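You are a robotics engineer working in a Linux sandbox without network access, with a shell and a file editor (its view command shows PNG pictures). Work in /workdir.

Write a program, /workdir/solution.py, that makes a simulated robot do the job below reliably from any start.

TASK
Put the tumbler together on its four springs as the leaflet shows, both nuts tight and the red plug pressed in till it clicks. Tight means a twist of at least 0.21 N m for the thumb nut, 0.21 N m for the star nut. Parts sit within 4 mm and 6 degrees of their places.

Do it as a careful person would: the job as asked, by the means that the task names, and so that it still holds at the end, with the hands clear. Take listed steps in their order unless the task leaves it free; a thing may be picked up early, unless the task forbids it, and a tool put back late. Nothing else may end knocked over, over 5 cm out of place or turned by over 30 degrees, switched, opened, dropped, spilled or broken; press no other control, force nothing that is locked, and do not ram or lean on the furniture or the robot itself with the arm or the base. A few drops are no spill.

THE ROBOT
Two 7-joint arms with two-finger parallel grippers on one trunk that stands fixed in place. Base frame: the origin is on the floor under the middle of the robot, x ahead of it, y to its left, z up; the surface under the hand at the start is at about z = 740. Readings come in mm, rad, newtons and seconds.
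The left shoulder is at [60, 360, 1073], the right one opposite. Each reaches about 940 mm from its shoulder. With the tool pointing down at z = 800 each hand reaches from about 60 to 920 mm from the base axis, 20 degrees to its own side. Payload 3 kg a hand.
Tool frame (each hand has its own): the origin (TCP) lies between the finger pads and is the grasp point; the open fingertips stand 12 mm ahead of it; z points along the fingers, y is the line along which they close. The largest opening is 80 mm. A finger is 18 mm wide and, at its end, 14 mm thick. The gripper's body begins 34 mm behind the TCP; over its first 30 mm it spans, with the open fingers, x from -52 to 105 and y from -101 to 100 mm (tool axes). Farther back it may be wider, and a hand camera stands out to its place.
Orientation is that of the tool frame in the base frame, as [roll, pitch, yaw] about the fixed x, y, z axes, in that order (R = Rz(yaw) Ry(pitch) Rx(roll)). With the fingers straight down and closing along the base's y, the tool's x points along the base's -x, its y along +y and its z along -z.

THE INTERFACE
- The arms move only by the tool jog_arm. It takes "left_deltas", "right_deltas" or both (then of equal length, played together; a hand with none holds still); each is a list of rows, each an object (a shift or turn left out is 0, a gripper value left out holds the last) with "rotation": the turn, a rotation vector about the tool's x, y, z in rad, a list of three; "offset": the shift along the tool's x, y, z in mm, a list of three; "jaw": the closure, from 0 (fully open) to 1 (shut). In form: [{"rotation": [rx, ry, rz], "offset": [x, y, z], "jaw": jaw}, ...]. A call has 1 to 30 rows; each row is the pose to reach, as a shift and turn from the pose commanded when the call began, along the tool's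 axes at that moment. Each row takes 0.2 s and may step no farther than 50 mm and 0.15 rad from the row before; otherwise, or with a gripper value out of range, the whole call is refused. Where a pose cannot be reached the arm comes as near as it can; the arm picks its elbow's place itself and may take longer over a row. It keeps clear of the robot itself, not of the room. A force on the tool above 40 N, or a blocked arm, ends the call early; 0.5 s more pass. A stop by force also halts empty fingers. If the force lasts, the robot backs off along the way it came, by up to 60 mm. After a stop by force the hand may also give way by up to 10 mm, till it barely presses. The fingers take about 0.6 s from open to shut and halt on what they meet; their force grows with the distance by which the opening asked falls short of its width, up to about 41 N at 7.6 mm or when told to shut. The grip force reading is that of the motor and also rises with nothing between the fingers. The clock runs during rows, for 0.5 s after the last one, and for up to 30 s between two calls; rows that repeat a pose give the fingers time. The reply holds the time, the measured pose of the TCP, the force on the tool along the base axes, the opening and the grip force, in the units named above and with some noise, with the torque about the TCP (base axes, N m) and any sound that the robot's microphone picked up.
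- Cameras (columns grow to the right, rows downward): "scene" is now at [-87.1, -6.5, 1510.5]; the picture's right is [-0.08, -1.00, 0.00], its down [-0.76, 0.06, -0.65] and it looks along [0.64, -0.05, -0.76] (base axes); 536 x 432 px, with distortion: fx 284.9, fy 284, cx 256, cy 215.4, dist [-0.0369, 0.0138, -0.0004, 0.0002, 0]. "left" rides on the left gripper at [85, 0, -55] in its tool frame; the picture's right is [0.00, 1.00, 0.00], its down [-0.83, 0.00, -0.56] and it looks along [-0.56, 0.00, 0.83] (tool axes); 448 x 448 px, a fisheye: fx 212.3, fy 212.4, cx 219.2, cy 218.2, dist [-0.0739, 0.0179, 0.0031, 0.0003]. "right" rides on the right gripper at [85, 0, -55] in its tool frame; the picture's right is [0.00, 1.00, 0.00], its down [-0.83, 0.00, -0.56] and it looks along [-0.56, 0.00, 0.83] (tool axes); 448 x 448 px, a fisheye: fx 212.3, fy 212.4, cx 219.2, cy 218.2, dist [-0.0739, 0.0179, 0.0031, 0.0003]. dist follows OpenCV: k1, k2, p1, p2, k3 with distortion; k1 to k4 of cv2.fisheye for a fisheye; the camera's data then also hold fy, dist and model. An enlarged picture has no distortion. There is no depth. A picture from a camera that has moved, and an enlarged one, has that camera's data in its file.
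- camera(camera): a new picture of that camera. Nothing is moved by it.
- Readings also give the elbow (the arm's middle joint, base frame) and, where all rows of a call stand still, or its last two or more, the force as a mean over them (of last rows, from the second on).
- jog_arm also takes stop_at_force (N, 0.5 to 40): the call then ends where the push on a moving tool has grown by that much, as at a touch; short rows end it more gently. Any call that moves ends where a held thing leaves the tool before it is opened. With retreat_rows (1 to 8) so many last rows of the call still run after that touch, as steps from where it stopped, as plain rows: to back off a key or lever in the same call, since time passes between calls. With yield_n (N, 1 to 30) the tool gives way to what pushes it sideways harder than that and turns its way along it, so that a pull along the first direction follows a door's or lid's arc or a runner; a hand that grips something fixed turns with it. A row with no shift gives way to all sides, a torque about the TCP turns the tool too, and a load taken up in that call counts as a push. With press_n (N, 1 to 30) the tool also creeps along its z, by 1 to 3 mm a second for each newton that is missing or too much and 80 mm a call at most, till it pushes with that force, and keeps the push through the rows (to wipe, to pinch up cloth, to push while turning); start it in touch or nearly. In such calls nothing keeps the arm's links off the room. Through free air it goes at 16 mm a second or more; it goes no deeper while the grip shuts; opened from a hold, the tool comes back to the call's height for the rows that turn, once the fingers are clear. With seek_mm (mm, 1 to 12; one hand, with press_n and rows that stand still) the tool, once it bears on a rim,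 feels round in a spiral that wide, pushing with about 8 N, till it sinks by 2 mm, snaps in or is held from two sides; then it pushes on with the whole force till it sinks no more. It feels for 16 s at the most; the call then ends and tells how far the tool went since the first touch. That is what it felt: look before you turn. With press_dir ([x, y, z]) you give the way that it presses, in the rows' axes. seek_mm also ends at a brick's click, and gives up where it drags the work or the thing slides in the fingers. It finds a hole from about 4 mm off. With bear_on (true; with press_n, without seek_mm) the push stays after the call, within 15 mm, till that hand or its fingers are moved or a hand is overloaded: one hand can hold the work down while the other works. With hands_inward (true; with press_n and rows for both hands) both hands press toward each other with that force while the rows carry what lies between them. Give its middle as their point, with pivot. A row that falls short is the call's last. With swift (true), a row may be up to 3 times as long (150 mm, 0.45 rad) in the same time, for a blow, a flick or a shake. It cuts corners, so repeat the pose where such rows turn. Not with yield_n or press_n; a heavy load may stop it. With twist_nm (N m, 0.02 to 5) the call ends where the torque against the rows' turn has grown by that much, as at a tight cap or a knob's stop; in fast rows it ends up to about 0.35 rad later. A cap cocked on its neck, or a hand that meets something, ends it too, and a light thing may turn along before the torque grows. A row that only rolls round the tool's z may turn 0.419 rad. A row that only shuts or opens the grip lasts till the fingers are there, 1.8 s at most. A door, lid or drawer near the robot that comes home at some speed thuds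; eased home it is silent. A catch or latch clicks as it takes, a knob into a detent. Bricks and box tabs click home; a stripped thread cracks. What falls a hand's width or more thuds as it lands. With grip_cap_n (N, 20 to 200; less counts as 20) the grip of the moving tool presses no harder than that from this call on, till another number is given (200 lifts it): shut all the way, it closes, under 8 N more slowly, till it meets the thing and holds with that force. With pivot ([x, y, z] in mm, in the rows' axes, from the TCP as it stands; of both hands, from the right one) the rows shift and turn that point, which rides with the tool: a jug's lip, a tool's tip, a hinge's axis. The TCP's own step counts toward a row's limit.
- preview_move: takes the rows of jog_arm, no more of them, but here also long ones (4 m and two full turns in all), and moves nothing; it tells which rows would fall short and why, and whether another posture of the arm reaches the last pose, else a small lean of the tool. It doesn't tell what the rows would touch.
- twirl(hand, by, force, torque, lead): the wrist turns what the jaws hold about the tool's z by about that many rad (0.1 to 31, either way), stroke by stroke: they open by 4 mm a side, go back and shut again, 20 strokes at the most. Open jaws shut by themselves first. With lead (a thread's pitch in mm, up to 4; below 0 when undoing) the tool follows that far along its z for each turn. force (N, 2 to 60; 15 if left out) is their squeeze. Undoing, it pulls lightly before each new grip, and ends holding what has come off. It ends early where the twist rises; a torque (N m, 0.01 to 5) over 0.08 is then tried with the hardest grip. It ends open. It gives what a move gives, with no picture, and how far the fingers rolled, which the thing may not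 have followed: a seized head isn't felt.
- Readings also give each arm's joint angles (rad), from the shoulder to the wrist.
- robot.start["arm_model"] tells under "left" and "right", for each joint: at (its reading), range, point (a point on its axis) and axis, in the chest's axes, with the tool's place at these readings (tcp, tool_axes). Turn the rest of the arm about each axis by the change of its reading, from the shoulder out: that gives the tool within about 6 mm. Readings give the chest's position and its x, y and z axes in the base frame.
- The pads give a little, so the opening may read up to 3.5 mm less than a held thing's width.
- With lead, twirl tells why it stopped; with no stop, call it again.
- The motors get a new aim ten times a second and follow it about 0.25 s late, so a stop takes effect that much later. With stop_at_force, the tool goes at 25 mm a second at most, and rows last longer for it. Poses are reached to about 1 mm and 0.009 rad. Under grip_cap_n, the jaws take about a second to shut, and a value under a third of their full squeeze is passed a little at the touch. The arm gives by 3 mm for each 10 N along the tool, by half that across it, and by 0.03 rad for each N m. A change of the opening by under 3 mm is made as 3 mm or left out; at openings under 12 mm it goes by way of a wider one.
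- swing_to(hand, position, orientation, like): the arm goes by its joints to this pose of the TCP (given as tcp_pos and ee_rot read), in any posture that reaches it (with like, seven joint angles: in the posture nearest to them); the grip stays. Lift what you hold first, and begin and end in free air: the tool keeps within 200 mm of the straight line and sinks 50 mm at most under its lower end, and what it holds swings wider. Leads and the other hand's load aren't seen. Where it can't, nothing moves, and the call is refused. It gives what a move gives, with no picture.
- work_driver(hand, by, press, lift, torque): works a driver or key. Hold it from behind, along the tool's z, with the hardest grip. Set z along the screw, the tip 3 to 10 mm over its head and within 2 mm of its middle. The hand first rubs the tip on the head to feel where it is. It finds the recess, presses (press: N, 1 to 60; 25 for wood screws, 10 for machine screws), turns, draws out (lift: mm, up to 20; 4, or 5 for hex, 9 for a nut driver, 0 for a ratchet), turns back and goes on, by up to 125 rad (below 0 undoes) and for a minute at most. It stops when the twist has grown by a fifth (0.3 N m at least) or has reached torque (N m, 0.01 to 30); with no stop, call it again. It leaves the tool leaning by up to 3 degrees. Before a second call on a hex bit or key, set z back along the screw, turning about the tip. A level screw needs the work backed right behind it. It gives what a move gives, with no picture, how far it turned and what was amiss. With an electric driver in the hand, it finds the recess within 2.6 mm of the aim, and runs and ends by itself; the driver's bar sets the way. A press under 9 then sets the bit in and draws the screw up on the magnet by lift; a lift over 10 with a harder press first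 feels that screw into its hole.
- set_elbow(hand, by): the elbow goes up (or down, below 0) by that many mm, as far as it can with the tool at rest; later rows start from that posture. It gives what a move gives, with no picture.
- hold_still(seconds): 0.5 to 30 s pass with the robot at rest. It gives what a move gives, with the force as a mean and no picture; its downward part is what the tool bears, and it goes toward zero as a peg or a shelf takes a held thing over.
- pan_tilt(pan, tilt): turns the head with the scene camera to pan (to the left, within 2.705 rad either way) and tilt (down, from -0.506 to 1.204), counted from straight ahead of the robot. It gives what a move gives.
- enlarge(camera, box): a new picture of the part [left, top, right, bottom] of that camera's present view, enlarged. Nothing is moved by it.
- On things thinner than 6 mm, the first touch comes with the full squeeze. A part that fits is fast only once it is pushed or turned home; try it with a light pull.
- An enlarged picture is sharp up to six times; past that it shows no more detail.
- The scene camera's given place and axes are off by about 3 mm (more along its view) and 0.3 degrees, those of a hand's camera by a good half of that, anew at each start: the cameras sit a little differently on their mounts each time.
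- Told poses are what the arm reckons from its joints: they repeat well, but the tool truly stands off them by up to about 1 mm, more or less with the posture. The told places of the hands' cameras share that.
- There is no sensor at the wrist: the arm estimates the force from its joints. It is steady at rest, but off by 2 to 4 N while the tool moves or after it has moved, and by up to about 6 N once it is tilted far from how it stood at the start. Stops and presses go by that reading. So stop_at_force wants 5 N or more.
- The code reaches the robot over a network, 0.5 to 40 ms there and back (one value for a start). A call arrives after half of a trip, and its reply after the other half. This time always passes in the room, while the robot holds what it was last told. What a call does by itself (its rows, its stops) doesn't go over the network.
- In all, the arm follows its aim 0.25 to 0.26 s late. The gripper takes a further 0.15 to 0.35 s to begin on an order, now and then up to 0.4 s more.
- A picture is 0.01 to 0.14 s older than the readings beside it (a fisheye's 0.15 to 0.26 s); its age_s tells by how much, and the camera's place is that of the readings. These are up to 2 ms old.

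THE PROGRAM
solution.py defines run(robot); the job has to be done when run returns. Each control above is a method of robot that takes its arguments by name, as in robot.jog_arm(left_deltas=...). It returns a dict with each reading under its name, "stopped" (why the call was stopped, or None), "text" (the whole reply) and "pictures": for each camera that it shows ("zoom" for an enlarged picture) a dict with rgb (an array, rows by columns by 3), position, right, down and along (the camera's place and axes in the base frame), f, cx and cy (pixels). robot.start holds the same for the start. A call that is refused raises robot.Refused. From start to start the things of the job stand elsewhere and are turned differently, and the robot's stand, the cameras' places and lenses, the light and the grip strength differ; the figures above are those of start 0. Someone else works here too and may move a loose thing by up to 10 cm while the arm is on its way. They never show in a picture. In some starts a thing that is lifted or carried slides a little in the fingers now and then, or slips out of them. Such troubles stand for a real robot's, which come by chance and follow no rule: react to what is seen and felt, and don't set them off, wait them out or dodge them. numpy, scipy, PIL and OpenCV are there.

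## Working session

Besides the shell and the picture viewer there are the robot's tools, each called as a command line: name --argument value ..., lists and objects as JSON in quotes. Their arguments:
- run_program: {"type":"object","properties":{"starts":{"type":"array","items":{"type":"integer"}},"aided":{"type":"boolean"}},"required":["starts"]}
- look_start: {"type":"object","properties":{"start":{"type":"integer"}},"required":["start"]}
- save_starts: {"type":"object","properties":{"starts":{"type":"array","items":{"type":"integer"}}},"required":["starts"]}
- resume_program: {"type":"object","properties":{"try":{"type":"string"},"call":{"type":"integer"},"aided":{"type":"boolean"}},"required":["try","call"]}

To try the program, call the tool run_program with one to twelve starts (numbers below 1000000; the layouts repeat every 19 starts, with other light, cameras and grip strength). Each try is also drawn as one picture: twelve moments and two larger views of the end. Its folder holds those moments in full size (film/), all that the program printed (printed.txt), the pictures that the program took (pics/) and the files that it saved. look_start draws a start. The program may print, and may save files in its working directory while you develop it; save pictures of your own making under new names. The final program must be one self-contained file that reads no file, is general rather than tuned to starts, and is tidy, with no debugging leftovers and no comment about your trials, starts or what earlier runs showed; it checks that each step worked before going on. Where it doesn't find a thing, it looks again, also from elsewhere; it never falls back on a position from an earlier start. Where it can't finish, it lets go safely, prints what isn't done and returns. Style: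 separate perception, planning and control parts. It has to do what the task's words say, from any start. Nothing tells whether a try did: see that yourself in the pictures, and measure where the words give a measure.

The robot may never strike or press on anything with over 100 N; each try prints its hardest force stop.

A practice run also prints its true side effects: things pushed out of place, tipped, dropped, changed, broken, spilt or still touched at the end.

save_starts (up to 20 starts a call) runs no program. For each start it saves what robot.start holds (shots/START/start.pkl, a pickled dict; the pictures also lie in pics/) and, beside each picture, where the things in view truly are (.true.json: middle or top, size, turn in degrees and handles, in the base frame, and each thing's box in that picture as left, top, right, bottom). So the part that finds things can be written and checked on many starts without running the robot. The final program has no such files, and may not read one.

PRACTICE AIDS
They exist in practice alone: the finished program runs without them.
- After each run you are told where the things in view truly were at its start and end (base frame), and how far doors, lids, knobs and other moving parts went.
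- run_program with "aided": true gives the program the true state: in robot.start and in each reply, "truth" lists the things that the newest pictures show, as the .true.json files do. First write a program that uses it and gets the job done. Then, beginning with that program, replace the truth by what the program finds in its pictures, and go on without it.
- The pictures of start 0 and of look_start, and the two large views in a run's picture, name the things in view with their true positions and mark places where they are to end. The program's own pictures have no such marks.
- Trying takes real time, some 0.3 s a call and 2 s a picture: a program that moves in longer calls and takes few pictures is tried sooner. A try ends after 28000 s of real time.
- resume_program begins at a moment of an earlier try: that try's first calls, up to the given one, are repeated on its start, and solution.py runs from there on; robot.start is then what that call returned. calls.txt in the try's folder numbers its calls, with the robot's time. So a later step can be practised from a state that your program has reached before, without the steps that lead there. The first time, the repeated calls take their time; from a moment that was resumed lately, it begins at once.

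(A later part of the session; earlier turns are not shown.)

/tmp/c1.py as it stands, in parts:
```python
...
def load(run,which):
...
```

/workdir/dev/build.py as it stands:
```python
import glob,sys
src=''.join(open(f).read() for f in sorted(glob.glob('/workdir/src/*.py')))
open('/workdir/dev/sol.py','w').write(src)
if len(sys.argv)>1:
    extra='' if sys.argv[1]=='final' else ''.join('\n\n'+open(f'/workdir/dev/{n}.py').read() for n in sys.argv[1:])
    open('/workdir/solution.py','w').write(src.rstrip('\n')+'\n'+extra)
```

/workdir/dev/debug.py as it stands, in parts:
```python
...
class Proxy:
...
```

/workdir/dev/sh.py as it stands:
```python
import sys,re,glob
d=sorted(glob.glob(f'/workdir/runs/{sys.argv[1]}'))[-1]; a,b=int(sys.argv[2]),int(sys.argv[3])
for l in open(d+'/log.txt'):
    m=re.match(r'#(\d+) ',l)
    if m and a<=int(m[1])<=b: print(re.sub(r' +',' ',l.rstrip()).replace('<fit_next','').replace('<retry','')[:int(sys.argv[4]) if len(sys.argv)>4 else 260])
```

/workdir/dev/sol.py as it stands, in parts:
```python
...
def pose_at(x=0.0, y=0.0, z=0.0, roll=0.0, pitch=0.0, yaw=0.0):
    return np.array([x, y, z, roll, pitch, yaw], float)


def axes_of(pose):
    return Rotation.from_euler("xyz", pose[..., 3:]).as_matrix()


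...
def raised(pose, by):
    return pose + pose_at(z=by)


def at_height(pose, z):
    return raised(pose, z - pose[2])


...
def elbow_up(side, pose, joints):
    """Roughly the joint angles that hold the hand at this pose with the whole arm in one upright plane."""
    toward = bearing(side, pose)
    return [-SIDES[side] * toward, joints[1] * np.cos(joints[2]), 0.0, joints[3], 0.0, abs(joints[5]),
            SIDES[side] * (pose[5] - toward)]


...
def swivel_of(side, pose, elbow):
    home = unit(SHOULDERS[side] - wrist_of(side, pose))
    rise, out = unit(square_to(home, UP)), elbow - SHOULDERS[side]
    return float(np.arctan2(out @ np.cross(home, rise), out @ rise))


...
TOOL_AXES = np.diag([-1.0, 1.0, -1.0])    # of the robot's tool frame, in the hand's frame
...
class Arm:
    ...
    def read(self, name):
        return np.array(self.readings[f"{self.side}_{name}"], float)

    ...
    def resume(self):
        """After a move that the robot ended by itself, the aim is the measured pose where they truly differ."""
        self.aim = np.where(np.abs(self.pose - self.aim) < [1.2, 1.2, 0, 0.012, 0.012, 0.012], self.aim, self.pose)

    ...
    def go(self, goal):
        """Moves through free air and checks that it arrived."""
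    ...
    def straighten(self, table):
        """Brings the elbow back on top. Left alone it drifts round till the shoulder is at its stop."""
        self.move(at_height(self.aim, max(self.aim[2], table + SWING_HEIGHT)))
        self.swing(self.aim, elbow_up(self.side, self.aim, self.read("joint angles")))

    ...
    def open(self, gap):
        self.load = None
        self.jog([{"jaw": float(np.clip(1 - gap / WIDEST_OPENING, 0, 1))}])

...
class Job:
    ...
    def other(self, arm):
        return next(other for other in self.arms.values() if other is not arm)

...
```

```bash
cd /workdir; python dev/sh.py 041_start123 640 700 250; grep -h ROW runs/042_start*/log.txt | cut -c1-220 | head -50
```

```text
#640 FIT RUBBER_WASHER sits [589.69 -74.22 913. 0. 0. -1.57] d [0.15 0.42 0. 0. 0. 0. ] s=0.60
#640 STATE
#640 >> fit_next real 2019
#641 . send<look_down_on<inspect r t=1188 [827.5, -342.9, 1030.7] [-3.14 0. -1.92] q [ 0.21 0.84 -0.35 -1.3 ] F [-0.7, 0.0, 2.8] sw 0.3 Tz 0.09 gap 33.7
#642 . send<look_down_on<inspect r t=1188 [828.1, -345.6, 1030.0] [ 3.14 0. -1.92] q [ 0.2 0.85 -0.35 -1.3 ] F [1.0, 0.6, 1.5] sw 0.32 Tz 0.14 gap 33.7
#643 . send<look_down_on<inspect r t=1190 [827.3, -345.3, 895.0] [ 3.14 0. -1.92] q [ 0.24 0.95 -0.36 -1.34] F [0.2, -0.5, 3.4] sw 0.33 Tz 0.14 gap 33.7
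#645 FIT STAR_NUT inspect<fetch [ 800.44 -422.08 740.5 0. 0. -0.1 ] d [1.16 0.4 0. 0. 0. 0.38] s=0.57
#645 TINT star nut 0.30
#645 >> shift ('star nut', array([ 800.44, -422.08, 740.5 , 0. , 0. , -0.1 ])) real 2038
#645 >> pick right ('star nut', array([ 800.44, -422.08, 740.5 , 0. , 0. , -0.1 ])) real 2040
#646 . open<pick<shift r t=1194 [827.4, -345.2, 895.4] [ 3.14 0. -1.92] q [ 0.24 0.95 -0.36 -1.34] F [0.3, -0.7, 2.7] sw 0.33 Tz 0.15 gap 45.6
#647 . send<pick<shift r t=1195 [827.2, -345.8, 996.0] [ 3.14 0. -1.92] q [ 0.22 0.85 -0.36 -1.32] F [0.2, 0.0, 1.4] sw 0.31 Tz -0.04 gap 45.6
#648 . send<pick<shift r t=1200 [799.0, -416.5, 995.9] [3.14 0.49 1.92] q [ 0.78 0.93 -1.08 1.02] F [0.3, -0.7, 2.9] sw 0.83 Tz -0.04 gap 45.6
#649 . send<pick<shift r t=1202 [798.0, -418.3, 860.0] [3.14 0.49 1.92] q [ 0.71 1.09 -0.93 1.06] F [-0.7, -1.6, 3.6] sw 0.85 Tz 0.05 gap 45.6
#651 FIT STAR_NUT pick<shift<fetch [ 799.5 -420.15 740.5 0. 0. -0.1 ] d [-0.94 1.93 0. 0. 0. 0. ] s=0.50
#652 . lower<pick<shift r t=1208 [798.8, -417.6, 774.4] [3.14 0.49 1.92] q [ 0.65 1.24 -0.86 1.09] F [-1.3, -1.2, 4.0] sw 0.89 Tz 0.04 gap 45.6
#653 . settle<pick<shift r t=1208 [796.0, -419.9, 774.2] [3.14 0.49 1.92] q [ 0.65 1.23 -0.85 1.09] F [-1.1, 0.3, 3.6] sw 0.88 Tz 0.02 gap 45.6
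#654 . settle<pick<shift r t=1210 [798.4, -417.7, 763.9] [3.14 0.49 1.92] q [ 0.64 1.25 -0.85 1.1 ] F [-0.4, -1.0, 3.9] sw 0.89 Tz 0.1 gap 45.6
#655 . settle<pick<shift r t=1210 [796.1, -418.9, 773.7] [3.14 0.49 1.92] q [ 0.65 1.23 -0.85 1.09] F [0.4, -0.7, 3.6] sw 0.88 Tz -0.07 gap 45.6
#656 . settle<pick<shift r t=1211 [798.4, -418.1, 764.2] [3.14 0.49 1.92] q [ 0.64 1.25 -0.84 1.1 ] F [-0.3, -1.0, 3.4] sw 0.88 Tz 0.03 gap 45.6
#657 . settle<pick<shift r t=1212 [796.6, -419.2, 773.8] [3.14 0.49 1.92] q [ 0.65 1.23 -0.85 1.09] F [0.4, 0.6, 2.8] sw 0.88 Tz -0.14 gap 45.6
#658 . settle<pick<shift r t=1213 [798.4, -417.2, 764.3] [3.14 0.49 1.92] q [ 0.64 1.25 -0.84 1.1 ] F [-0.8, 0.4, 4.9] sw 0.88 Tz 0.0 gap 45.6
#659 . lower<pick<shift r t=1214 [798.5, -417.3, 760.6] [3.14 0.49 1.92] q [ 0.64 1.26 -0.84 1.11] F [-1.0, 0.9, 4.2] sw 0.88 Tz 0.03 gap 45.6
#660 . squeeze<pick<shift r t=1215 [798.3, -417.2, 760.6] [-3.14 0.49 1.92] q [ 0.64 1.26 -0.84 1.11] F [-0.1, -1.8, 3.1] sw 0.88 Tz 0.01 gap 30.9
#661 . pick<shift<fetch r t=1216 [798.9, -416.6, 785.4] [-3.14 0.49 1.92] q [ 0.65 1.21 -0.86 1.09] F [-1.5, 0.5, 3.5] sw 0.87 Tz 0.02 gap 30.9
#661 >> put_aside right real 2075
#662 . send<put_aside<shift r t=1218 [799.5, -417.0, 944.0] [-3.14 0.49 1.92] q [ 0.75 0.98 -1.01 1.04] F [-0.6, 0.1, 3.3] sw 0.83 Tz -0.12 gap 30.9
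#663 . send<put_aside<shift r t=1220 [718.3, -295.3, 943.6] [-3.13 0.49 2.02] q [ 1.16 0.85 -1.12 1.11] F [-0.2, 0.4, 3.8] sw 0.78 Tz 0.2 gap 30.9
#664 . straighten<send<put_aside r t=1222 [717.9, -295.6, 1090.3] [-3.13 0.49 2.02] q [ 1.26 0.7 -1.33 1.09] F [0.3, -0.4, 3.7] sw 0.74 Tz -0.28 gap 30.9
#665 . swing<straighten<send r t=1223 [718.1, -295.6, 1090.7] [-3.13 0.49 2.02] q [ 0.94 0.38 -0.84 1.39] F [0.1, -1.0, 2.8] sw 0.28 Tz -0.09 gap 30.9 right hand out of reach, approached as far as the arm can: row 1
#665 SHORT right hand out of reach, approached as far as the arm can: row 1
#666 . send<put_aside<shift r t=1226 [722.7, -298.4, 798.0] [3.13 0.49 2. ] q [ 0.74 0.85 -0.62 1.51] F [-0.6, -0.4, 2.9] sw 0.46 Tz -0.02 gap 30.9 the right forearm leant on something, up to 44 N | hardest press of base, trunk or arm so far: 42 N | 
#666 MISHAP put_aside the right hand met something: stopped in row 11 (right hand): the arm was blocked (forearm on something outside); the commanded pose is now the measured one
#666 MISHAP shift the right hand met something: stopped in row 11 (right hand): the arm was blocked (forearm on something outside); the commanded pose is now the measured one
#666 MISHAP fit_next the right hand met something: stopped in row 11 (right hand): the arm was blocked (forearm on something outside); the commanded pose is now the measured one
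#666 >> put_aside right real 2100
#667 . send<put_aside<empty_hands r t=1227 [722.8, -298.7, 799.3] [3.14 0.49 2. ] q [ 0.74 0.85 -0.63 1.51] F [-0.6, -0.2, 2.3] sw 0.46 Tz -0.14 gap 30.9 the right forearm leant on something, up to 10 N | hardest press of base, trunk or arm so far: 4
#668 . send<put_aside<empty_hands r t=1228 [722.7, -298.9, 800.3] [3.14 0.49 2. ] q [ 0.74 0.85 -0.63 1.51] F [-0.7, -0.7, 2.7] sw 0.46 Tz -0.19 gap 30.9 hardest press of base, trunk or arm so far: 42 N
#669 . send<put_aside<empty_hands r t=1229 [716.9, -295.3, 800.9] [-3.14 0.49 2.01] q [ 0.75 0.84 -0.63 1.5 ] F [-1.0, -0.9, 3.3] sw 0.45 Tz -0.15 gap 30.9 hardest press of base, trunk or arm so far: 42 N
#670 . send<put_aside<empty_hands r t=1230 [721.3, -299.1, 796.0] [3.13 0.49 2. ] q [ 0.74 0.85 -0.62 1.51] F [-1.8, 0.8, 3.0] sw 0.46 Tz -0.02 gap 30.9 the right forearm leant on something, up to 43 N | hardest press of base, trunk or arm so far: 42
#670 MISHAP put_aside the right hand met something: stopped in row 1 (right hand): the arm was blocked (forearm on something outside); the commanded pose is now the measured one
#670 >> put_aside right real 2111
#671 . send<put_aside<empty_hands r t=1231 [720.1, -299.3, 795.1] [3.13 0.49 2. ] q [ 0.74 0.85 -0.62 1.51] F [-0.9, -0.1, 4.6] sw 0.46 Tz 0.12 gap 30.9 the right forearm leant on something, up to 12 N | hardest press of base, trunk or arm so far: 42
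#672 . send<put_aside<empty_hands r t=1231 [721.5, -298.2, 796.9] [3.13 0.49 2. ] q [ 0.74 0.85 -0.62 1.51] F [-1.1, -0.2, 3.6] sw 0.46 Tz -0.03 gap 30.9 hardest press of base, trunk or arm so far: 42 N
#673 . send<put_aside<empty_hands r t=1232 [717.6, -294.6, 797.4] [-3.14 0.49 2.02] q [ 0.75 0.85 -0.63 1.51] F [-0.4, 0.2, 3.3] sw 0.45 Tz -0.03 gap 30.9 hardest press of base, trunk or arm so far: 42 N
#674 . send<put_aside<empty_hands r t=1233 [722.3, -296.8, 797.2] [3.13 0.49 2. ] q [ 0.74 0.85 -0.63 1.51] F [-0.6, -0.7, 4.0] sw 0.46 Tz 0.0 gap 30.9 the right forearm leant on something, up to 41 N | hardest press of base, trunk or arm so far: 42 
#674 MISHAP put_aside the right hand met something: stopped in row 1 (right hand): the arm was blocked (forearm on something outside); the commanded pose is now the measured one
#674 >> put_aside right real 2128
#675 . send<put_aside<empty_hands r t=1234 [722.3, -296.8, 797.2] [3.13 0.49 2. ] q [ 0.74 0.85 -0.63 1.51] F [-0.7, -0.7, 4.0] sw 0.46 Tz 0.02 gap 30.9 the right forearm leant on something, up to 9 N | hardest press of base, trunk or arm so far: 42 
#676 . send<put_aside<empty_hands r t=1235 [716.5, -296.8, 795.6] [-3.13 0.5 2.02] q [ 0.76 0.85 -0.63 1.5 ] F [0.1, -0.5, 3.8] sw 0.46 Tz 0.0 gap 30.9 the right forearm leant on something, up to 9 N | hardest press of base, trunk or arm so far: 42 N
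#677 . send<put_aside<empty_hands r t=1235 [716.9, -294.2, 796.7] [-3.13 0.49 2.02] q [ 0.75 0.84 -0.62 1.5 ] F [-0.1, -0.5, 2.9] sw 0.45 Tz -0.03 gap 30.9 the right forearm leant on something, up to 6 N | hardest press of base, trunk or arm so far: 
#678 . send<put_aside<empty_hands r t=1236 [722.0, -296.5, 796.7] [3.13 0.49 2. ] q [ 0.74 0.85 -0.62 1.51] F [-1.7, -0.4, 1.9] sw 0.46 Tz -0.02 gap 30.9 the right forearm leant on something, up to 43 N | hardest press of base, trunk or arm so far: 4
#678 MISHAP put_aside the right hand met something: stopped in row 1 (right hand): the arm was blocked (forearm on something outside); the commanded pose is now the measured one
#678 >> put_aside right real 2145
#679 . send<put_aside<empty_hands r t=1237 [721.1, -296.9, 795.5] [3.13 0.49 2.01] q [ 0.74 0.85 -0.62 1.51] F [-0.1, -0.6, 3.7] sw 0.46 Tz -0.03 gap 30.9 the right forearm leant on something, up to 9 N | hardest press of base, trunk or arm so far: 4
#680 . send<put_aside<empty_hands r t=1238 [720.9, -295.4, 797.4] [3.13 0.49 2.01] q [ 0.75 0.85 -0.62 1.5 ] F [-0.7, 0.0, 3.4] sw 0.45 Tz -0.05 gap 30.9 hardest press of base, trunk or arm so far: 42 N
#681 . send<put_aside<empty_hands r t=1239 [717.4, -295.0, 797.3] [-3.13 0.49 2.02] q [ 0.75 0.85 -0.63 1.5 ] F [-0.4, -0.3, 3.5] sw 0.45 Tz -0.04 gap 30.9 hardest press of base, trunk or arm so far: 42 N
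#682 . send<put_aside<empty_hands r t=1240 [720.8, -297.1, 795.2] [3.14 0.49 2.01] q [ 0.75 0.86 -0.62 1.51] F [-1.1, -0.6, 3.1] sw 0.46 Tz 0.02 gap 30.9 the right forearm leant on something, up to 54 N | hardest press of base, trunk or arm so far: 5
#682 MISHAP put_aside the right hand met something: stopped in row 1 (right hand): the arm was blocked (forearm on something outside); the commanded pose is now the measured one
#682 >> put_aside right real 2161
#683 . send<put_aside<empty_hands r t=1240 [720.6, -297.0, 798.0] [3.14 0.49 2.01] q [ 0.75 0.85 -0.63 1.5 ] F [-0.4, 0.1, 3.0] sw 0.46 Tz -0.05 gap 30.9 the right forearm leant on something, up to 5 N | hardest press of base, trunk or arm so far: 54
#684 . send<put_aside<empty_hands r t=1241 [717.7, -294.9, 798.5] [3.14 0.49 2.01] q [ 0.76 0.84 -0.63 1.51] F [-0.3, 0.4, 4.1] sw 0.46 Tz -0.12 gap 30.9 hardest press of base, trunk or arm so far: 54 N
#685 . send<put_aside<empty_hands r t=1242 [720.8, -298.1, 792.9] [3.12 0.49 2. ] q [ 0.74 0.87 -0.62 1.51] F [-1.5, -0.3, 3.9] sw 0.46 Tz 0.15 gap 30.9 the right forearm leant on something, up to 38 N | hardest press of base, trunk or arm so far: 54
#686 . send<put_aside<empty_hands r t=1243 [722.0, -299.5, 792.3] [3.12 0.49 2. ] q [ 0.74 0.87 -0.62 1.51] F [-0.9, 0.2, 2.8] sw 0.46 Tz 0.12 gap 30.9 the right forearm leant on something, up to 46 N | hardest press of base, trunk or arm so far: 54 
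#686 MISHAP put_aside the right hand met something: stopped in row 1 (right hand): the arm was blocked (forearm on something outside); the commanded pose is now the measured one
#686 >> put_aside right real 2174
#687 . send<put_aside<empty_hands r t=1244 [720.7, -298.4, 795.4] [3.12 0.49 2. ] q [ 0.75 0.86 -0.63 1.51] F [-0.6, -0.7, 3.2] sw 0.46 Tz 0.02 gap 30.9 the right forearm leant on something, up to 6 N | hardest press of base, trunk or arm so far: 54 
#688 . send<put_aside<empty_hands r t=1244 [717.2, -295.1, 796.1] [-3.14 0.49 2.02] q [ 0.75 0.85 -0.63 1.5 ] F [-0.2, 0.7, 2.5] sw 0.46 Tz -0.01 gap 30.9 the right forearm leant on something, up to 5 N | hardest press of base, trunk or arm so far: 5
#689 . send<put_aside<empty_hands r t=1246 [722.0, -297.9, 794.2] [3.13 0.49 2. ] q [ 0.74 0.86 -0.62 1.51] F [-0.5, 0.2, 4.2] sw 0.46 Tz -0.03 gap 30.9 the right forearm leant on something, up to 49 N | hardest press of base, trunk or arm so far: 54
#689 MISHAP put_aside the right hand met something: stopped in row 1 (right hand): the arm was blocked (forearm on something outside); the commanded pose is now the measured one
#689 >> put_aside right real 2187
#690 . send<put_aside<empty_hands r t=1246 [720.8, -296.4, 795.9] [3.13 0.49 2. ] q [ 0.75 0.85 -0.63 1.51] F [0.8, -0.8, 1.6] sw 0.46 Tz -0.16 gap 30.9 the right forearm leant on something, up to 6 N | hardest press of base, trunk or arm so far: 54 
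#691 . send<put_aside<empty_hands r t=1247 [722.2, -298.3, 797.1] [3.13 0.49 2. ] q [ 0.74 0.85 -0.63 1.51] F [-1.1, -0.1, 3.0] sw 0.46 Tz -0.1 gap 30.9 hardest press of base, trunk or arm so far: 54 N
#692 . send<put_aside<empty_hands r t=1248 [717.8, -295.3, 796.9] [-3.14 0.49 2.02] q [ 0.76 0.85 -0.63 1.5 ] F [-0.1, -0.2, 4.0] sw 0.46 Tz -0.08 gap 30.9 hardest press of base, trunk or arm so far: 54 N
#693 . send<put_aside<empty_hands r t=1249 [721.3, -298.4, 793.2] [3.13 0.49 2. ] q [ 0.74 0.87 -0.62 1.51] F [-0.9, -0.5, 3.4] sw 0.46 Tz 0.12 gap 30.9 the right forearm leant on something, up to 36 N | hardest press of base, trunk or arm so far: 54
#694 . send<put_aside<empty_hands r t=1250 [722.3, -299.1, 792.9] [3.13 0.49 2. ] q [ 0.74 0.87 -0.62 1.51] F [-1.2, 0.7, 3.6] sw 0.46 Tz 0.01 gap 30.9 the right forearm leant on something, up to 46 N | hardest press of base, trunk or arm so far: 54 
#694 MISHAP put_aside the right hand met something: stopped in row 1 (right hand): the arm was blocked (forearm on something outside); the commanded pose is now the measured one
#694 >> put_aside right real 2204
#695 . send<put_aside<empty_hands r t=1250 [721.8, -298.3, 795.7] [3.13 0.49 2. ] q [ 0.74 0.86 -0.63 1.51] F [-1.5, -0.6, 2.6] sw 0.46 Tz 0.04 gap 30.9 the right forearm leant on something, up to 6 N | hardest press of base, trunk or arm so far: 54 
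#696 . send<put_aside<empty_hands r t=1251 [721.8, -298.6, 796.9] [3.13 0.49 2. ] q [ 0.75 0.85 -0.63 1.51] F [-1.2, -0.6, 2.6] sw 0.46 Tz 0.01 gap 30.9 hardest press of base, trunk or arm so far: 54 N
#697 . send<put_aside<empty_hands r t=1252 [717.1, -294.9, 797.3] [-3.14 0.5 2.02] q [ 0.76 0.85 -0.63 1.51] F [-0.1, 0.4, 4.0] sw 0.46 Tz 0.02 gap 30.9 hardest press of base, trunk or arm so far: 54 N
#698 . send<put_aside<empty_hands r t=1253 [720.6, -298.6, 793.1] [3.13 0.5 2. ] q [ 0.75 0.87 -0.63 1.51] F [0.0, -0.2, 3.3] sw 0.46 Tz 0.09 gap 30.9 the right forearm leant on something, up to 36 N | hardest press of base, trunk or arm so far: 54 N
#699 . send<put_aside<empty_hands r t=1254 [721.9, -299.7, 792.7] [3.13 0.49 2. ] q [ 0.74 0.87 -0.63 1.51] F [-0.9, -0.2, 2.5] sw 0.46 Tz 0.07 gap 30.9 the right forearm leant on something, up to 46 N | hardest press of base, trunk or arm so far: 54
#699 MISHAP put_aside the right hand met something: stopped in row 1 (right hand): the arm was blocked (forearm on something outside); the commanded pose is now the measured one
#10 ROW left [718.   200.   890.     0.    -0.49   1.13] bend 0.47 q [ 0.58  0.62 -0.29  1.73 -0.45  0.82  1.79] sw 0.13 swing True -0.08 down -0.09 set -0.09 down -0.12 set -0.12 err 0.7
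#19 ROW left [631.88  72.84 890.     0.     0.    -2.36] bend 0.54 q [ 0.42  0.49  0.05  1.87 -0.03  0.78 -1.88] sw 0.07 swing True 0.01 down 0.02 set 0.02 down 0.03 set 0.03 err 0.6
#27 ROW left [664.63  47.68 890.     0.    -0.28  -2.42] bend 0.73 q [ 0.32  0.68  0.12  1.55  0.21  1.04 -2.12] sw 0.02 swing True 0.02 down 0.04 set 0.04 down 0.05 set 0.05 err 0.4
#36 ROW left [542.2    1.74 890.     0.    -0.28   0.8 ] bend 0.42 q [ 0.8   0.4  -0.12  2.04 -0.36  0.72  1.77] sw 0.02 swing True 0.02 down -0.0 set -0.0 down -0.01 set -0.01 err 0.5
#44 ROW left [496.28 194.48 890.     0.     0.42   0.2 ] bend 0.7 q [ 0.53  0.24 -0.24  2.23  0.29  1.07  0.3 ] sw -0.0 swing True -0.0 down -0.03 set -0.03 down -0.08 set -0.08 err 0.6
#53 ROW left [410.92  -4.06 890.     0.    -0.49  -2.91] bend 0.64 q [ 0.62  0.31  0.07  2.15  0.43  1.04 -2.5 ] sw -0.04 swing True -0.02 down -0.02 set -0.02 down -0.01 set -0.01 err 0.5
#61 ROW left [595.8  166.6  890.     0.     0.42  -1.53] bend 0.62 q [ 0.63  0.42 -0.2   1.99 -0.35  0.97 -0.86] sw 0.03 swing True -0.01 down -0.02 set -0.02 down -0.05 set -0.05 err 0.5
#69 ROW left [499.06  88.75 890.     0.     0.    -1.54] bend 0.32 q [ 0.64  0.2  -0.08  2.34  0.02  0.6  -1.  ] sw 0.01 swing True 0.01 down -0.0 set -0.0 down -0.02 set -0.02 err 0.4
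#77 ROW left [512.89  52.   890.     0.     0.    -2.31] bend 0.38 q [ 0.62  0.27 -0.02  2.23  0.01  0.64 -1.72] sw 0.0 swing True 0.0 down -0.0 set -0.0 down -0.01 set -0.01 err 0.5
#85 ROW left [528.01 151.92 890.     0.     0.42  -1.1 ] bend 0.72 q [ 0.51  0.34 -0.02  2.08 -0.26  1.09 -0.44] sw 0.01 swing True 0.01 down 0.01 set 0.02 down 0.02 set 0.02 err 0.5
#93 ROW left [737.67 167.39 890.     0.     0.7   -2.15] bend 0.36 q [ 0.66  0.69 -0.32  1.66 -0.69  0.83 -1.25] sw 0.06 swing True -0.1 down -0.12 set -0.11 down -0.14 set -0.14 err 0.4
#101 ROW left [445.83 120.1  890.     0.     0.    -0.81] bend 0.22 q [ 0.56  0.05 -0.01  2.55 -0.    0.54 -0.26] sw 0.08 swing True 0.01 down 0.0 set 0.0 down 0.0 set -0.0 err 0.7
#109 ROW left [665.94 -43.27 890.     0.    -0.28  -1.76] bend 0.57 q [ 0.42  0.72  0.15  1.53  0.23  0.82 -1.38] sw 0.0 swing True 0.04 down 0.05 set 0.05 down 0.07 set 0.07 err 0.6
#117 ROW left [580.59 115.04 890.     0.     0.7   -1.11] bend 0.92 q [ 0.71  0.67 -0.19  1.58 -0.25  1.51 -0.5 ] sw -0.01 swing True -0.08 down -0.08 set -0.08 down -0.09 set -0.08 err 0.4
#125 ROW left [471.06 177.79 890.     0.     0.42  -1.8 ] bend 0.36 q [ 0.27  0.11  0.26  2.46 -0.61  0.81 -0.8 ] sw 0.05 swing True -0.07 down -0.02 set -0.02 down 0.06 set 0.06 err 0.3
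#133 ROW left [409.4   55.54 890.     0.     0.    -2.92] bend 0.23 q [ 0.65  0.07  0.07  2.52 -0.02  0.55 -2.19] sw -0.04 swing True -0.02 down -0.01 set -0.01 down 0.01 set 0.01 err 0.4
#141 ROW left [578.88 192.53 890.     0.     0.42  -0.83] bend 0.8 q [ 0.42  0.44 -0.06  1.92 -0.17  1.17 -0.37] sw 0.01 swing True 0.01 down 0.01 set 0.01 down -0.01 set -0.01 err 0.4
#149 ROW left [559.04 134.42 890.     0.     0.    -2.1 ] bend 0.38 q [ 0.39  0.27  0.03  2.23 -0.02  0.64 -1.66] sw 0.0 swing True 0.0 down 0.0 set 0.0 down 0.01 set 0.01 err 0.4
#157 ROW left [495.92  69.32 890.     0.    -0.28   0.21] bend 0.05 q [ 0.34  0.19  0.24  2.41 -0.63  0.42  1.35] sw -0.07 swing True -0.05 down 0.0 set 0.0 down 0.09 set 0.09 err 0.2
#165 ROW left [710.81 -52.59 890.     0.    -0.28  -1.48] bend 0.59 q [ 0.43  0.83  0.13  1.35  0.19  0.81 -1.09] sw 0.2 swing True 0.04 down 0.06 set 0.05 down 0.07 set 0.07 err 0.1
#173 ROW left [462.18 198.87 890.     0.    -0.28   0.78] bend 0.03 q [ 0.1  -0.01  0.3   2.65 -0.6   0.46  1.72] sw -0.03 swing True -0.12 down -0.08 set -0.08 down 0.02 set 0.02 err 0.6
#181 ROW left [418.68 -16.21 890.     0.    -0.49   0.33] bend 0.07 q [ 0.51  0.21  0.36  2.36 -0.99  0.64  2.03] sw -0.12 swing True -0.07 down 0.02 set 0.01 down 0.13 set 0.13 err 0.8
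#10 ROW left [718.   200.   890.     0.    -0.49   1.13] bend 0.47 q [ 0.58  0.62 -0.29  1.74 -0.45  0.81  1.79] sw 0.1 swing True -0.08 down -0.1 set -0.1 down -0.13 set -0.13 err 0.2
#18 ROW left [584.74  23.69 890.     0.     0.     1.15] bend 0.51 q [ 0.58  0.45 -0.01  1.94  0.    0.75  1.72] sw -0.03 swing True -0.0 down -0.0 set -0.0 down -0.01 set -0.01 err 0.4
#26 ROW left [610.99 191.94 890.     0.     0.42   0.17] bend 0.84 q [0.18 0.53 0.08 1.77 0.14 1.24 0.36] sw -0.03 swing True -0.0 down -0.0 set -0.0 down 0.02 set 0.02 err 0.5
#34 ROW left [415.29  80.91 890.     0.     0.7    0.43] bend 0.66 q [ 0.66  0.27 -0.19  2.24  0.62  1.21  0.49] sw -0.03 swing True -0.01 down -0.05 set -0.05 down -0.1 set -0.09 err 0.9
#42 ROW left [668.49  87.24 890.     0.     0.42   0.14] bend 0.93 q [0.32 0.8  0.07 1.3  0.16 1.41 0.46] sw -0.24 swing True 0.02 down 0.02 set 0.02 down 0.03 set 0.03 err 0.3
#50 ROW left [618.52 110.9  890.     0.    -0.28   0.16] bend 0.15 q [ 0.44  0.37 -0.02  2.15 -0.37  0.41  0.9 ] sw 0.01 swing True 0.01 down 0.02 set 0.02 down 0.03 set 0.03 err 0.6
#58 ROW left [592.69   7.73 890.     0.     0.83  -2.42] bend 0.26 q [ 1.1   0.57 -0.39  1.9  -0.88  0.85 -1.  ] sw 0.1 swing True -0.06 down -0.09 set -0.09 down -0.15 set -0.15 err 0.5
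#66 ROW left [507.06 180.9  890.     0.    -0.28  -1.76] bend 0.2 q [ 0.57  0.12 -0.23  2.46  0.56  0.59 -1.89] sw 0.17 swing True 0.06 down 0.02 set 0.02 down -0.06 set -0.06 err 0.5
#74 ROW left [402.84  84.17 890.     0.     0.83  -1.83] bend 0.67 q [ 0.64  0.29  0.29  2.24 -0.72  1.32 -0.44] sw 0.01 swing True 0.01 down 0.06 set 0.06 down 0.13 set 0.13 err 0.9
#82 ROW left [560.21 191.56 890.     0.     0.42  -0.31] bend 0.83 q [ 0.3   0.42  0.02  1.94 -0.01  1.21  0.02] sw 0.0 swing True 0.0 down 0.01 set 0.01 down 0.01 set 0.01 err 0.5
#90 ROW left [702.99 131.73 890.     0.    -0.28  -1.66] bend 0.53 q [ 0.12  0.6   0.2   1.72  0.23  0.78 -1.54] sw 0.05 swing True 0.05 down 0.06 set 0.06 down 0.09 set 0.09 err 0.8
#98 ROW left [555.59  36.88 890.     0.    -0.28  -0.71] bend 0.04 q [ 0.37  0.33  0.2   2.26 -0.06  0.28 -0.1 ] sw -0.01 swing True -0.01 down 0.03 set 0.03 down 0.07 set 0.07 err 0.2
#106 ROW left [519.68 140.74 890.     0.     0.7   -1.33] bend 0.81 q [ 0.65  0.44 -0.05  1.96 -0.43  1.33 -0.5 ] sw 0.09 swing True 0.02 down 0.02 set 0.02 down 0.02 set 0.02 err 0.5
#114 ROW left [726.49  82.21 890.     0.    -0.49   0.51] bend 0.28 q [ 0.74  0.67 -0.34  1.72 -0.39  0.55  1.32] sw -0.13 swing True -0.11 down -0.13 set -0.13 down -0.17 set -0.17 err 0.4
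#123 ROW left [508.98 112.94 890.     0.    -0.49  -3.44] bend 0.86 q [ 0.43  0.41  0.04  1.95  0.07  1.26 -3.  ] sw 0.04 swing True -0.0 down -0.0 set 0.0 down 0.01 set 0.01 err 0.5
#131 ROW left [572.06  40.97 890.     0.     0.42  -1.45] bend 0.77 q [ 0.62  0.55  0.03  1.75 -0.34  1.17 -0.62] sw 0.04 swing True 0.04 down 0.04 set 0.04 down 0.05 set 0.05 err 0.2
#139 ROW left [655.62 189.68 890.     0.    -0.28  -3.3 ] bend 0.82 q [ 0.22  0.58  0.06  1.68  0.    1.16 -3.02] sw 0.01 swing True 0.01 down 0.02 set 0.02 down 0.03 set 0.03 err 0.4
#147 ROW left [468.81  45.27 890.     0.    -0.49  -2.87] bend 0.69 q [ 0.36  0.35  0.19  2.08  0.33  1.08 -2.52] sw -0.0 swing True -0.0 down 0.01 set 0.01 down 0.04 set 0.04 err 0.5
#155 ROW left [609.92  58.72 890.     0.     0.7   -1.29] bend 0.91 q [ 0.86  0.83 -0.33  1.34 -0.2   1.55 -0.66] sw 0.1 swing True -0.19 down -0.18 set -0.18 down -0.21 set -0.21 err 0.7
#163 ROW left [576.35 -34.35 890.     0.     0.42  -0.08] bend 0.91 q [0.52 0.74 0.11 1.41 0.14 1.36 0.47] sw -0.3 swing True 0.05 down 0.05 set 0.04 down 0.06 set 0.06 err 0.6
#171 ROW left [572.27  12.29 890.     0.    -0.28  -0.24] bend 0.12 q [ 0.56  0.38  0.04  2.15 -0.3   0.36  0.61] sw 0.02 swing True 0.02 down 0.03 set 0.03 down 0.04 set 0.04 err 0.3
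#179 ROW left [526.79 126.16 890.     0.     0.    -0.22] bend 0.33 q [ 0.42  0.21  0.05  2.32 -0.02  0.61  0.26] sw -0.0 swing True -0.0 down 0.0 set 0.0 down 0.01 set 0.01 err 0.3
#10 ROW right [ 718.   -200.    890.      0.     -0.49   -1.13] bend 0.47 q [ 0.58  0.62 -0.29  1.74 -0.45  0.82  1.79] sw -0.13 swing True 0.08 down 0.09 set 0.09 down 0.12 set 0.12 err 0.4
#18 ROW right [ 404.4  -173.01  890.      0.      0.83   -0.52] bend 0.72 q [ 0.58  0.22 -0.33  2.35  0.62  1.32  0.36] sw -0.02 swing True -0.04 down 0.03 set 0.03 down 0.11 set 0.11 err 0.8
#26 ROW right [580.63 -88.83 890.     0.     0.42  -0.68] bend 0.65 q [0.21 0.47 0.19 1.91 0.34 1.01 0.86] sw 0.12 swing True -0.02 down -0.04 set -0.04 down -0.05 set -0.05 err 0.5
#35 ROW right [457.89  40.11 890.     0.    -0.28   2.91] bend 0.6 q [ 0.59  0.38  0.15  2.04  0.22  0.9  -2.33] sw -0.06 swing True -0.01 down -0.03 set -0.03 down -0.04 set -0.03 err 0.6
#43 ROW right [657.21 -40.86 890.     0.    -0.28   1.73] bend 0.49 q [ 0.25  0.58  0.22  1.77  0.22  0.74 -1.46] sw 0.05 swing True -0.06 down -0.07 set -0.07 down -0.1 set -0.1 err 0.3
#51 ROW right [665.34  11.35 890.     0.     0.7    2.65] bend 0.19 q [ 0.92  0.66 -0.33  1.74 -0.79  0.64 -1.35] sw -0.11 swing True 0.18 down 0.22 set 0.1 down 0.13 set 0.13 err 0.7
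```

View /workdir/start0/pics/000_scene.png

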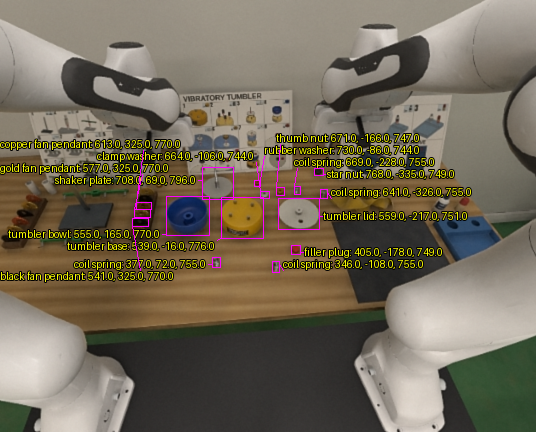

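```bash
cd /workdir; cat > dev/swingprobe.py <<'EOF'
def run(robot):
    Dbg.log = open('log.txt', 'w'); Dbg.t0 = time.time()
    job = Job(Proxy(robot)); side = 'right'
    arm = job.arms[side]; o = job.other(arm)
    o.go(at_height(o.aim, 1100)); o.go(pose_at(560, 560, 1100, yaw=o.aim[5]))
    def sw(): return round(swivel_of(side, arm.pose, arm.read('elbow')), 2)
    def swing(goal, like, tag):
        turn = Rotation.from_matrix(axes_of(goal) @ TOOL_AXES).as_euler("xyz")
        try:
            arm.readings = arm.robot.swing_to(hand=side, position=goal[:3].tolist(), orientation=turn.tolist(), like=list(like)); arm.aim = goal; arm.resume()
            print(tag, 'ok sw', sw(), arm.read('joint angles'), 'like', np.array(like)); return True
        except robot.Refused as e:
            print(tag, 'REFUSED', str(e)[:300], 'sw', sw(), arm.read('joint angles'), 'like', np.array(like)); return False
    for p in (pose_at(718, -295, 1090, 0, -0.49, -1.13), pose_at(740, -340, 1090, 0, -0.49, -1.13), pose_at(700, -400, 1090, 0, -0.49, -1.3), pose_at(680, -330, 1090, 0, 0.7, 1.6)):
        arm.go(at_height(arm.aim, 1090)); arm.go(pose_at(827, -345, 1030, yaw=1.22)); arm.go(pose_at(799, -416, 996, 0, p[4], p[5])); arm.go(at_height(p, 944)); arm.go(p)
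        print('at', p, 'sw', sw())
        like = elbow_up(side, p, arm.read('joint angles'))
        if not swing(p, like, 'same'):
            for dz in (-60, -120, 60):
                if swing(raised(p, dz), like, f'dz{dz}'): break
        arm.go(at_height(p, 950)); print('down', sw(), arm.read('joint angles'))
        arm.go(at_height(p, 1090)); arm.go(pose_at(560, -200, 1090, yaw=p[5])); arm.straighten(740); print('neutral', sw())
        arm.go(at_height(p, 1020)); print('back', sw(), arm.read('joint angles'))
        arm.go(at_height(p, 950)); print('down', sw())
EOF
python dev/build.py debug swingprobe
```

```text
(no output)
```

run_program --starts '[9]' --aided true

```text
start 9: the program ran to its end; ended at 104 s after 55 calls; force stops 0; side effects: none; picture: runs/043_start9/film.png
truly, at the start (base frame, mm): tumbler base middle [590.0, -75.0, 776.0], turned -90.0 degrees; coil spring middle [720.0, -76.0, 755.0], turned -61.0 degrees; coil spring middle [705.0, -20.0, 755.0], turned 106.0 degrees; coil spring middle [489.0, -130.0, 755.0], turned 156.0 degrees; coil spring middle [708.0, -271.0, 755.0], turned -16.0 degrees; shaker plate middle [707.0, 104.0, 796.0], turned -85.0 degrees; tumbler bowl middle [479.0, 131.0, 770.0], turned 154.0 degrees; clamp washer middle [745.0, -215.0, 744.0], turned -96.0 degrees; tumbler lid middle [375.0, -257.0, 751.0], turned -106.0 degrees; rubber washer middle [556.0, -243.0, 744.0], turned -83.0 degrees; thumb nut middle [615.0, -256.0, 747.0], turned 10.0 degrees; star nut middle [801.0, -423.0, 749.0], turned -6.0 degrees; filler plug middle [759.0, -359.0, 749.0], turned 178.0 degrees; copper fan pendant middle [505.0, 275.0, 770.0], turned -90.0 degrees; black fan pendant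 middle [541.0, 275.0, 770.0], turned -90.0 degrees; gold fan pendant middle [577.0, 275.0, 770.0], turned -90.0 degrees
truly, at the end (base frame, mm): tumbler base middle [590.0, -75.0, 776.0], turned -90.0 degrees; coil spring middle [720.0, -76.0, 755.0], turned -61.0 degrees; coil spring middle [705.0, -20.0, 755.0], turned 106.0 degrees; coil spring middle [489.0, -130.0, 755.0], turned 156.0 degrees; coil spring middle [708.0, -271.0, 755.0], turned -16.0 degrees; shaker plate middle [707.0, 104.0, 796.0], turned -85.0 degrees; tumbler bowl middle [479.0, 131.0, 770.0], turned 154.0 degrees; clamp washer middle [745.0, -215.0, 744.0], turned -96.0 degrees; tumbler lid middle [375.0, -257.0, 751.0], turned -106.0 degrees; rubber washer middle [556.0, -243.0, 744.0], turned -83.0 degrees; thumb nut middle [615.0, -256.0, 747.0], turned 10.0 degrees; star nut middle [801.0, -423.0, 749.0], turned -6.0 degrees; filler plug middle [759.0, -359.0, 749.0], turned 178.0 degrees; cloth middle [596.0, -517.0, 756.0], its own corners [[550.0, -610.0, 752.0], [600.0, -599.0, 755.0], [592.0, -410.0, 741.0], [530.0, -503.0, 741.0]], 28% lying open; leaflet middle [894.0, -75.0, 873.0], turned -90.0 degrees; rack foot middle [605.0, 480.0, 859.0], turned -90.0 degrees
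at [ 718.   -295.   1090.      0.     -0.49   -1.13] sw 0.18
same ok sw 0.05 [ 0.45  0.28 -0.27  1.72 -0.46  1.07  1.53] like [0.1  0.26 0.   1.73 0.   1.03 1.23]
down 0.08 [ 0.44  0.45 -0.28  1.85 -0.51  0.8   1.67]
neutral -0.0
back -0.01 [ 0.28  0.34 -0.09  1.8  -0.56  0.96  1.64]
down 0.0
at [ 740.   -340.   1090.      0.     -0.49   -1.13] sw 0.11
same ok sw 0.09 [ 0.44  0.33 -0.35  1.67 -0.41  1.03  1.44] like [0.03 0.31 0.   1.67 0.   1.02 1.16]
down 0.13 [ 0.42  0.5  -0.35  1.8  -0.44  0.76  1.56]
neutral -0.0
back 0.02 [ 0.26  0.39 -0.16  1.75 -0.51  0.92  1.55]
down 0.03
at [ 700.   -400.   1090.      0.     -0.49   -1.3 ] sw 0.07
same ok sw 0.05 [ 0.36  0.23 -0.34  1.8  -0.46  1.05  1.55] like [-0.06  0.21  0.    1.81  0.    1.04  1.24]
down 0.09 [ 0.35  0.4  -0.35  1.94 -0.5   0.77  1.69]
neutral -0.0
back 0.01 [ 0.19  0.29 -0.16  1.88 -0.54  0.94  1.66]
down 0.02
at [ 680.  -330.  1090.     0.     0.7    1.6] sw -0.06
same ok sw 0.09 [ 0.6   0.31 -0.41  1.71 -0.58  1.33 -1.2 ] like [ 0.05  0.29  0.    1.7   0.    1.39 -1.55]
down 0.12 [ 0.55  0.47 -0.38  1.83 -0.59  1.08 -1.06]
neutral -0.01
back -0.01 [ 0.31  0.35 -0.09  1.78 -0.69  1.26 -1.07]
down -0.01
```

```bash
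cd /workdir; python - <<'EOF'
import pickle,glob,re
D=pickle.load(open('runs/041_start123/dbg.pkl','rb'))
for m in D['moves']:
    if 638<=m[0]<=666: print(m[0],m[1],m[2],m[4],m[5])
# how often was swing refused
import subprocess
print(subprocess.run("grep -h 'swing<' runs/04[01]_*/log.txt | wc -l; grep -B1 -h 'swing<.*out of reach' runs/04[01]_*/log.txt | cut -c1-200",shell=True,capture_output=True,text=True).stdout)
EOF
grep -n "swing_to\|set_elbow" runs/041_start123/calls.txt | tail -5 | cut -c1-400
```

```text
638 right [589.4, -74.7, 1030.2] [1.227, 0.272, -0.787, 1.916, 0.22, 1.044, 1.644] [162.9, -246.9, 1362.0]
641 right [827.5, -342.9, 1030.7] [0.213, 0.84, -0.354, 0.948, 0.267, 1.389, -1.304] [346.0, -328.0, 1227.0]
642 right [828.1, -345.6, 1030.0] [0.204, 0.852, -0.353, 0.925, 0.267, 1.407, -1.304] [348.0, -329.1, 1223.0]
643 right [827.3, -345.3, 895.0] [0.237, 0.946, -0.356, 1.115, 0.319, 1.134, -1.34] [360.1, -317.0, 1195.0]
646 right [827.4, -345.2, 895.4] [0.237, 0.946, -0.356, 1.117, 0.319, 1.134, -1.34] [360.1, -317.0, 1195.0]
647 right [827.2, -345.8, 996.0] [0.222, 0.853, -0.358, 1.012, 0.278, 1.321, -1.316] [348.1, -325.0, 1223.0]
648 right [799.0, -416.5, 995.9] [0.782, 0.929, -1.079, 1.491, 0.405, 0.929, 1.019] [307.0, -217.0, 1231.2]
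649 right [798.0, -418.3, 860.0] [0.709, 1.089, -0.93, 1.52, 0.469, 0.726, 1.063] [333.0, -213.0, 1176.0]
652 right [798.8, -417.6, 774.4] [0.651, 1.237, -0.857, 1.449, 0.524, 0.646, 1.094] [349.1, -217.9, 1124.9]
653 right [796.0, -419.9, 774.2] [0.653, 1.23, -0.855, 1.464, 0.525, 0.635, 1.087] [348.9, -217.1, 1127.1]
654 right [798.4, -417.7, 763.9] [0.642, 1.255, -0.846, 1.438, 0.525, 0.635, 1.101] [351.0, -219.0, 1119.0]
655 right [796.1, -418.9, 773.7] [0.653, 1.23, -0.853, 1.464, 0.522, 0.635, 1.091] [348.9, -218.0, 1127.0]
656 right [798.4, -418.1, 764.2] [0.641, 1.253, -0.845, 1.438, 0.522, 0.634, 1.101] [351.2, -220.1, 1120.0]
657 right [796.6, -419.2, 773.8] [0.649, 1.23, -0.852, 1.461, 0.518, 0.635, 1.093] [349.0, -217.9, 1126.8]
658 right [798.4, -417.2, 764.3] [0.641, 1.253, -0.843, 1.438, 0.52, 0.634, 1.105] [351.0, -220.1, 1120.1]
659 right [798.5, -417.3, 760.6] [0.637, 1.258, -0.841, 1.433, 0.52, 0.63, 1.107] [352.1, -220.1, 1118.1]
660 right [798.3, -417.2, 760.6] [0.635, 1.258, -0.84, 1.429, 0.518, 0.639, 1.107] [351.9, -221.0, 1117.8]
661 right [798.9, -416.6, 785.4] [0.653, 1.211, -0.857, 1.457, 0.504, 0.658, 1.094] [348.1, -218.1, 1133.0]
662 right [799.5, -417.0, 944.0] [0.75, 0.979, -1.014, 1.51, 0.419, 0.853, 1.038] [317.1, -215.8, 1213.2]
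663 right [718.3, -295.3, 943.6] [1.159, 0.848, -1.122, 1.857, 0.379, 0.766, 1.115] [232.1, -151.0, 1255.1]
664 right [717.9, -295.6, 1090.3] [1.264, 0.705, -1.326, 1.731, 0.264, 1.026, 1.086] [203.1, -174.2, 1301.1]
665 right [718.1, -295.6, 1090.7] [0.937, 0.382, -0.84, 1.731, -0.222, 1.019, 1.386] [210.1, -260.1, 1346.1]
666 right [722.7, -298.4, 798.0] [0.742, 0.855, -0.625, 1.831, -0.061, 0.49, 1.51] [301.0, -205.0, 1229.8]
54
#664   . straighten<send<put_aside r t=1222 [717.9, -295.6, 1090.3] [-3.13  0.49  2.02] q [ 1.26  0.7  -1.33  1.09] F [0.3, -0.4, 3.7] sw 0.74 Tz -0.28 gap 30.9 
#665   . swing<straighten<send r t=1223 [718.1, -295.6, 1090.7] [-3.13  0.49  2.02] q [ 0.94  0.38 -0.84  1.39] F [0.1, -1.0, 2.8] sw 0.28 Tz -0.09 gap 30.9 right hand out of reach, approached as far 

80:80 134.8 s swing_to
98:98 159.6 s swing_to
110:110 179.9 s swing_to
665:665 1223.4 s set_elbow
```

```bash
cd /workdir; cat > dev/swingprobe.py <<'EOF'
def run(robot):
    Dbg.log = open('log.txt', 'w'); Dbg.t0 = time.time()
    job = Job(Proxy(robot)); side = 'right'
    arm = job.arms[side]; o = job.other(arm)
    o.go(at_height(o.aim, 1100)); o.go(pose_at(560, 560, 1100, yaw=o.aim[5]))
    def sw(): return round(swivel_of(side, arm.pose, arm.read('elbow')), 2)
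    def swing(goal, like, tag):
        turn = Rotation.from_matrix(axes_of(goal) @ TOOL_AXES).as_euler("xyz")
        try:
            arm.readings = arm.robot.swing_to(hand=side, position=goal[:3].tolist(), orientation=turn.tolist(), like=list(like)); arm.aim = goal; arm.resume()
            print(tag, 'ok sw', sw(), arm.read('joint angles'), 'like', np.array(like)); return True
        except robot.Refused as e:
            print(tag, 'REFUSED', str(e)[:300], 'sw', sw(), arm.read('joint angles'), 'like', np.array(like)); return False
    def elbow(by):
        arm.readings = arm.robot.set_elbow(hand=side, by=by); arm.resume(); print('elbow', by, sw(), arm.read('joint angles'))
    for p in (pose_at(718, -295.6, 1090, 0, -0.49, -1.12), pose_at(760, -380, 1090, 0, -0.49, -1.13), pose_at(680, -330, 1090, 0, 0.7, 1.6)):
        arm.go(at_height(arm.aim, 1090)); arm.go(p)
        swing(p, [0.937, 0.382, -0.84, 1.731, -0.222, 1.019, arm.read('joint angles')[6]], 'skew1')
        swing(p, [1.264, 0.705, -1.326, 1.731, 0.264, 1.026, arm.read('joint angles')[6]], 'skew2')
        if abs(sw()) < 0.6: elbow(-50)
        for k in range(3):
            if swing(p, elbow_up(side, p, arm.read('joint angles')), 'up'): break
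            elbow(200)
        arm.go(at_height(p, 950)); print('down', sw(), arm.read('joint angles'))
EOF
python dev/build.py debug swingprobe
```

```text
(no output)
```

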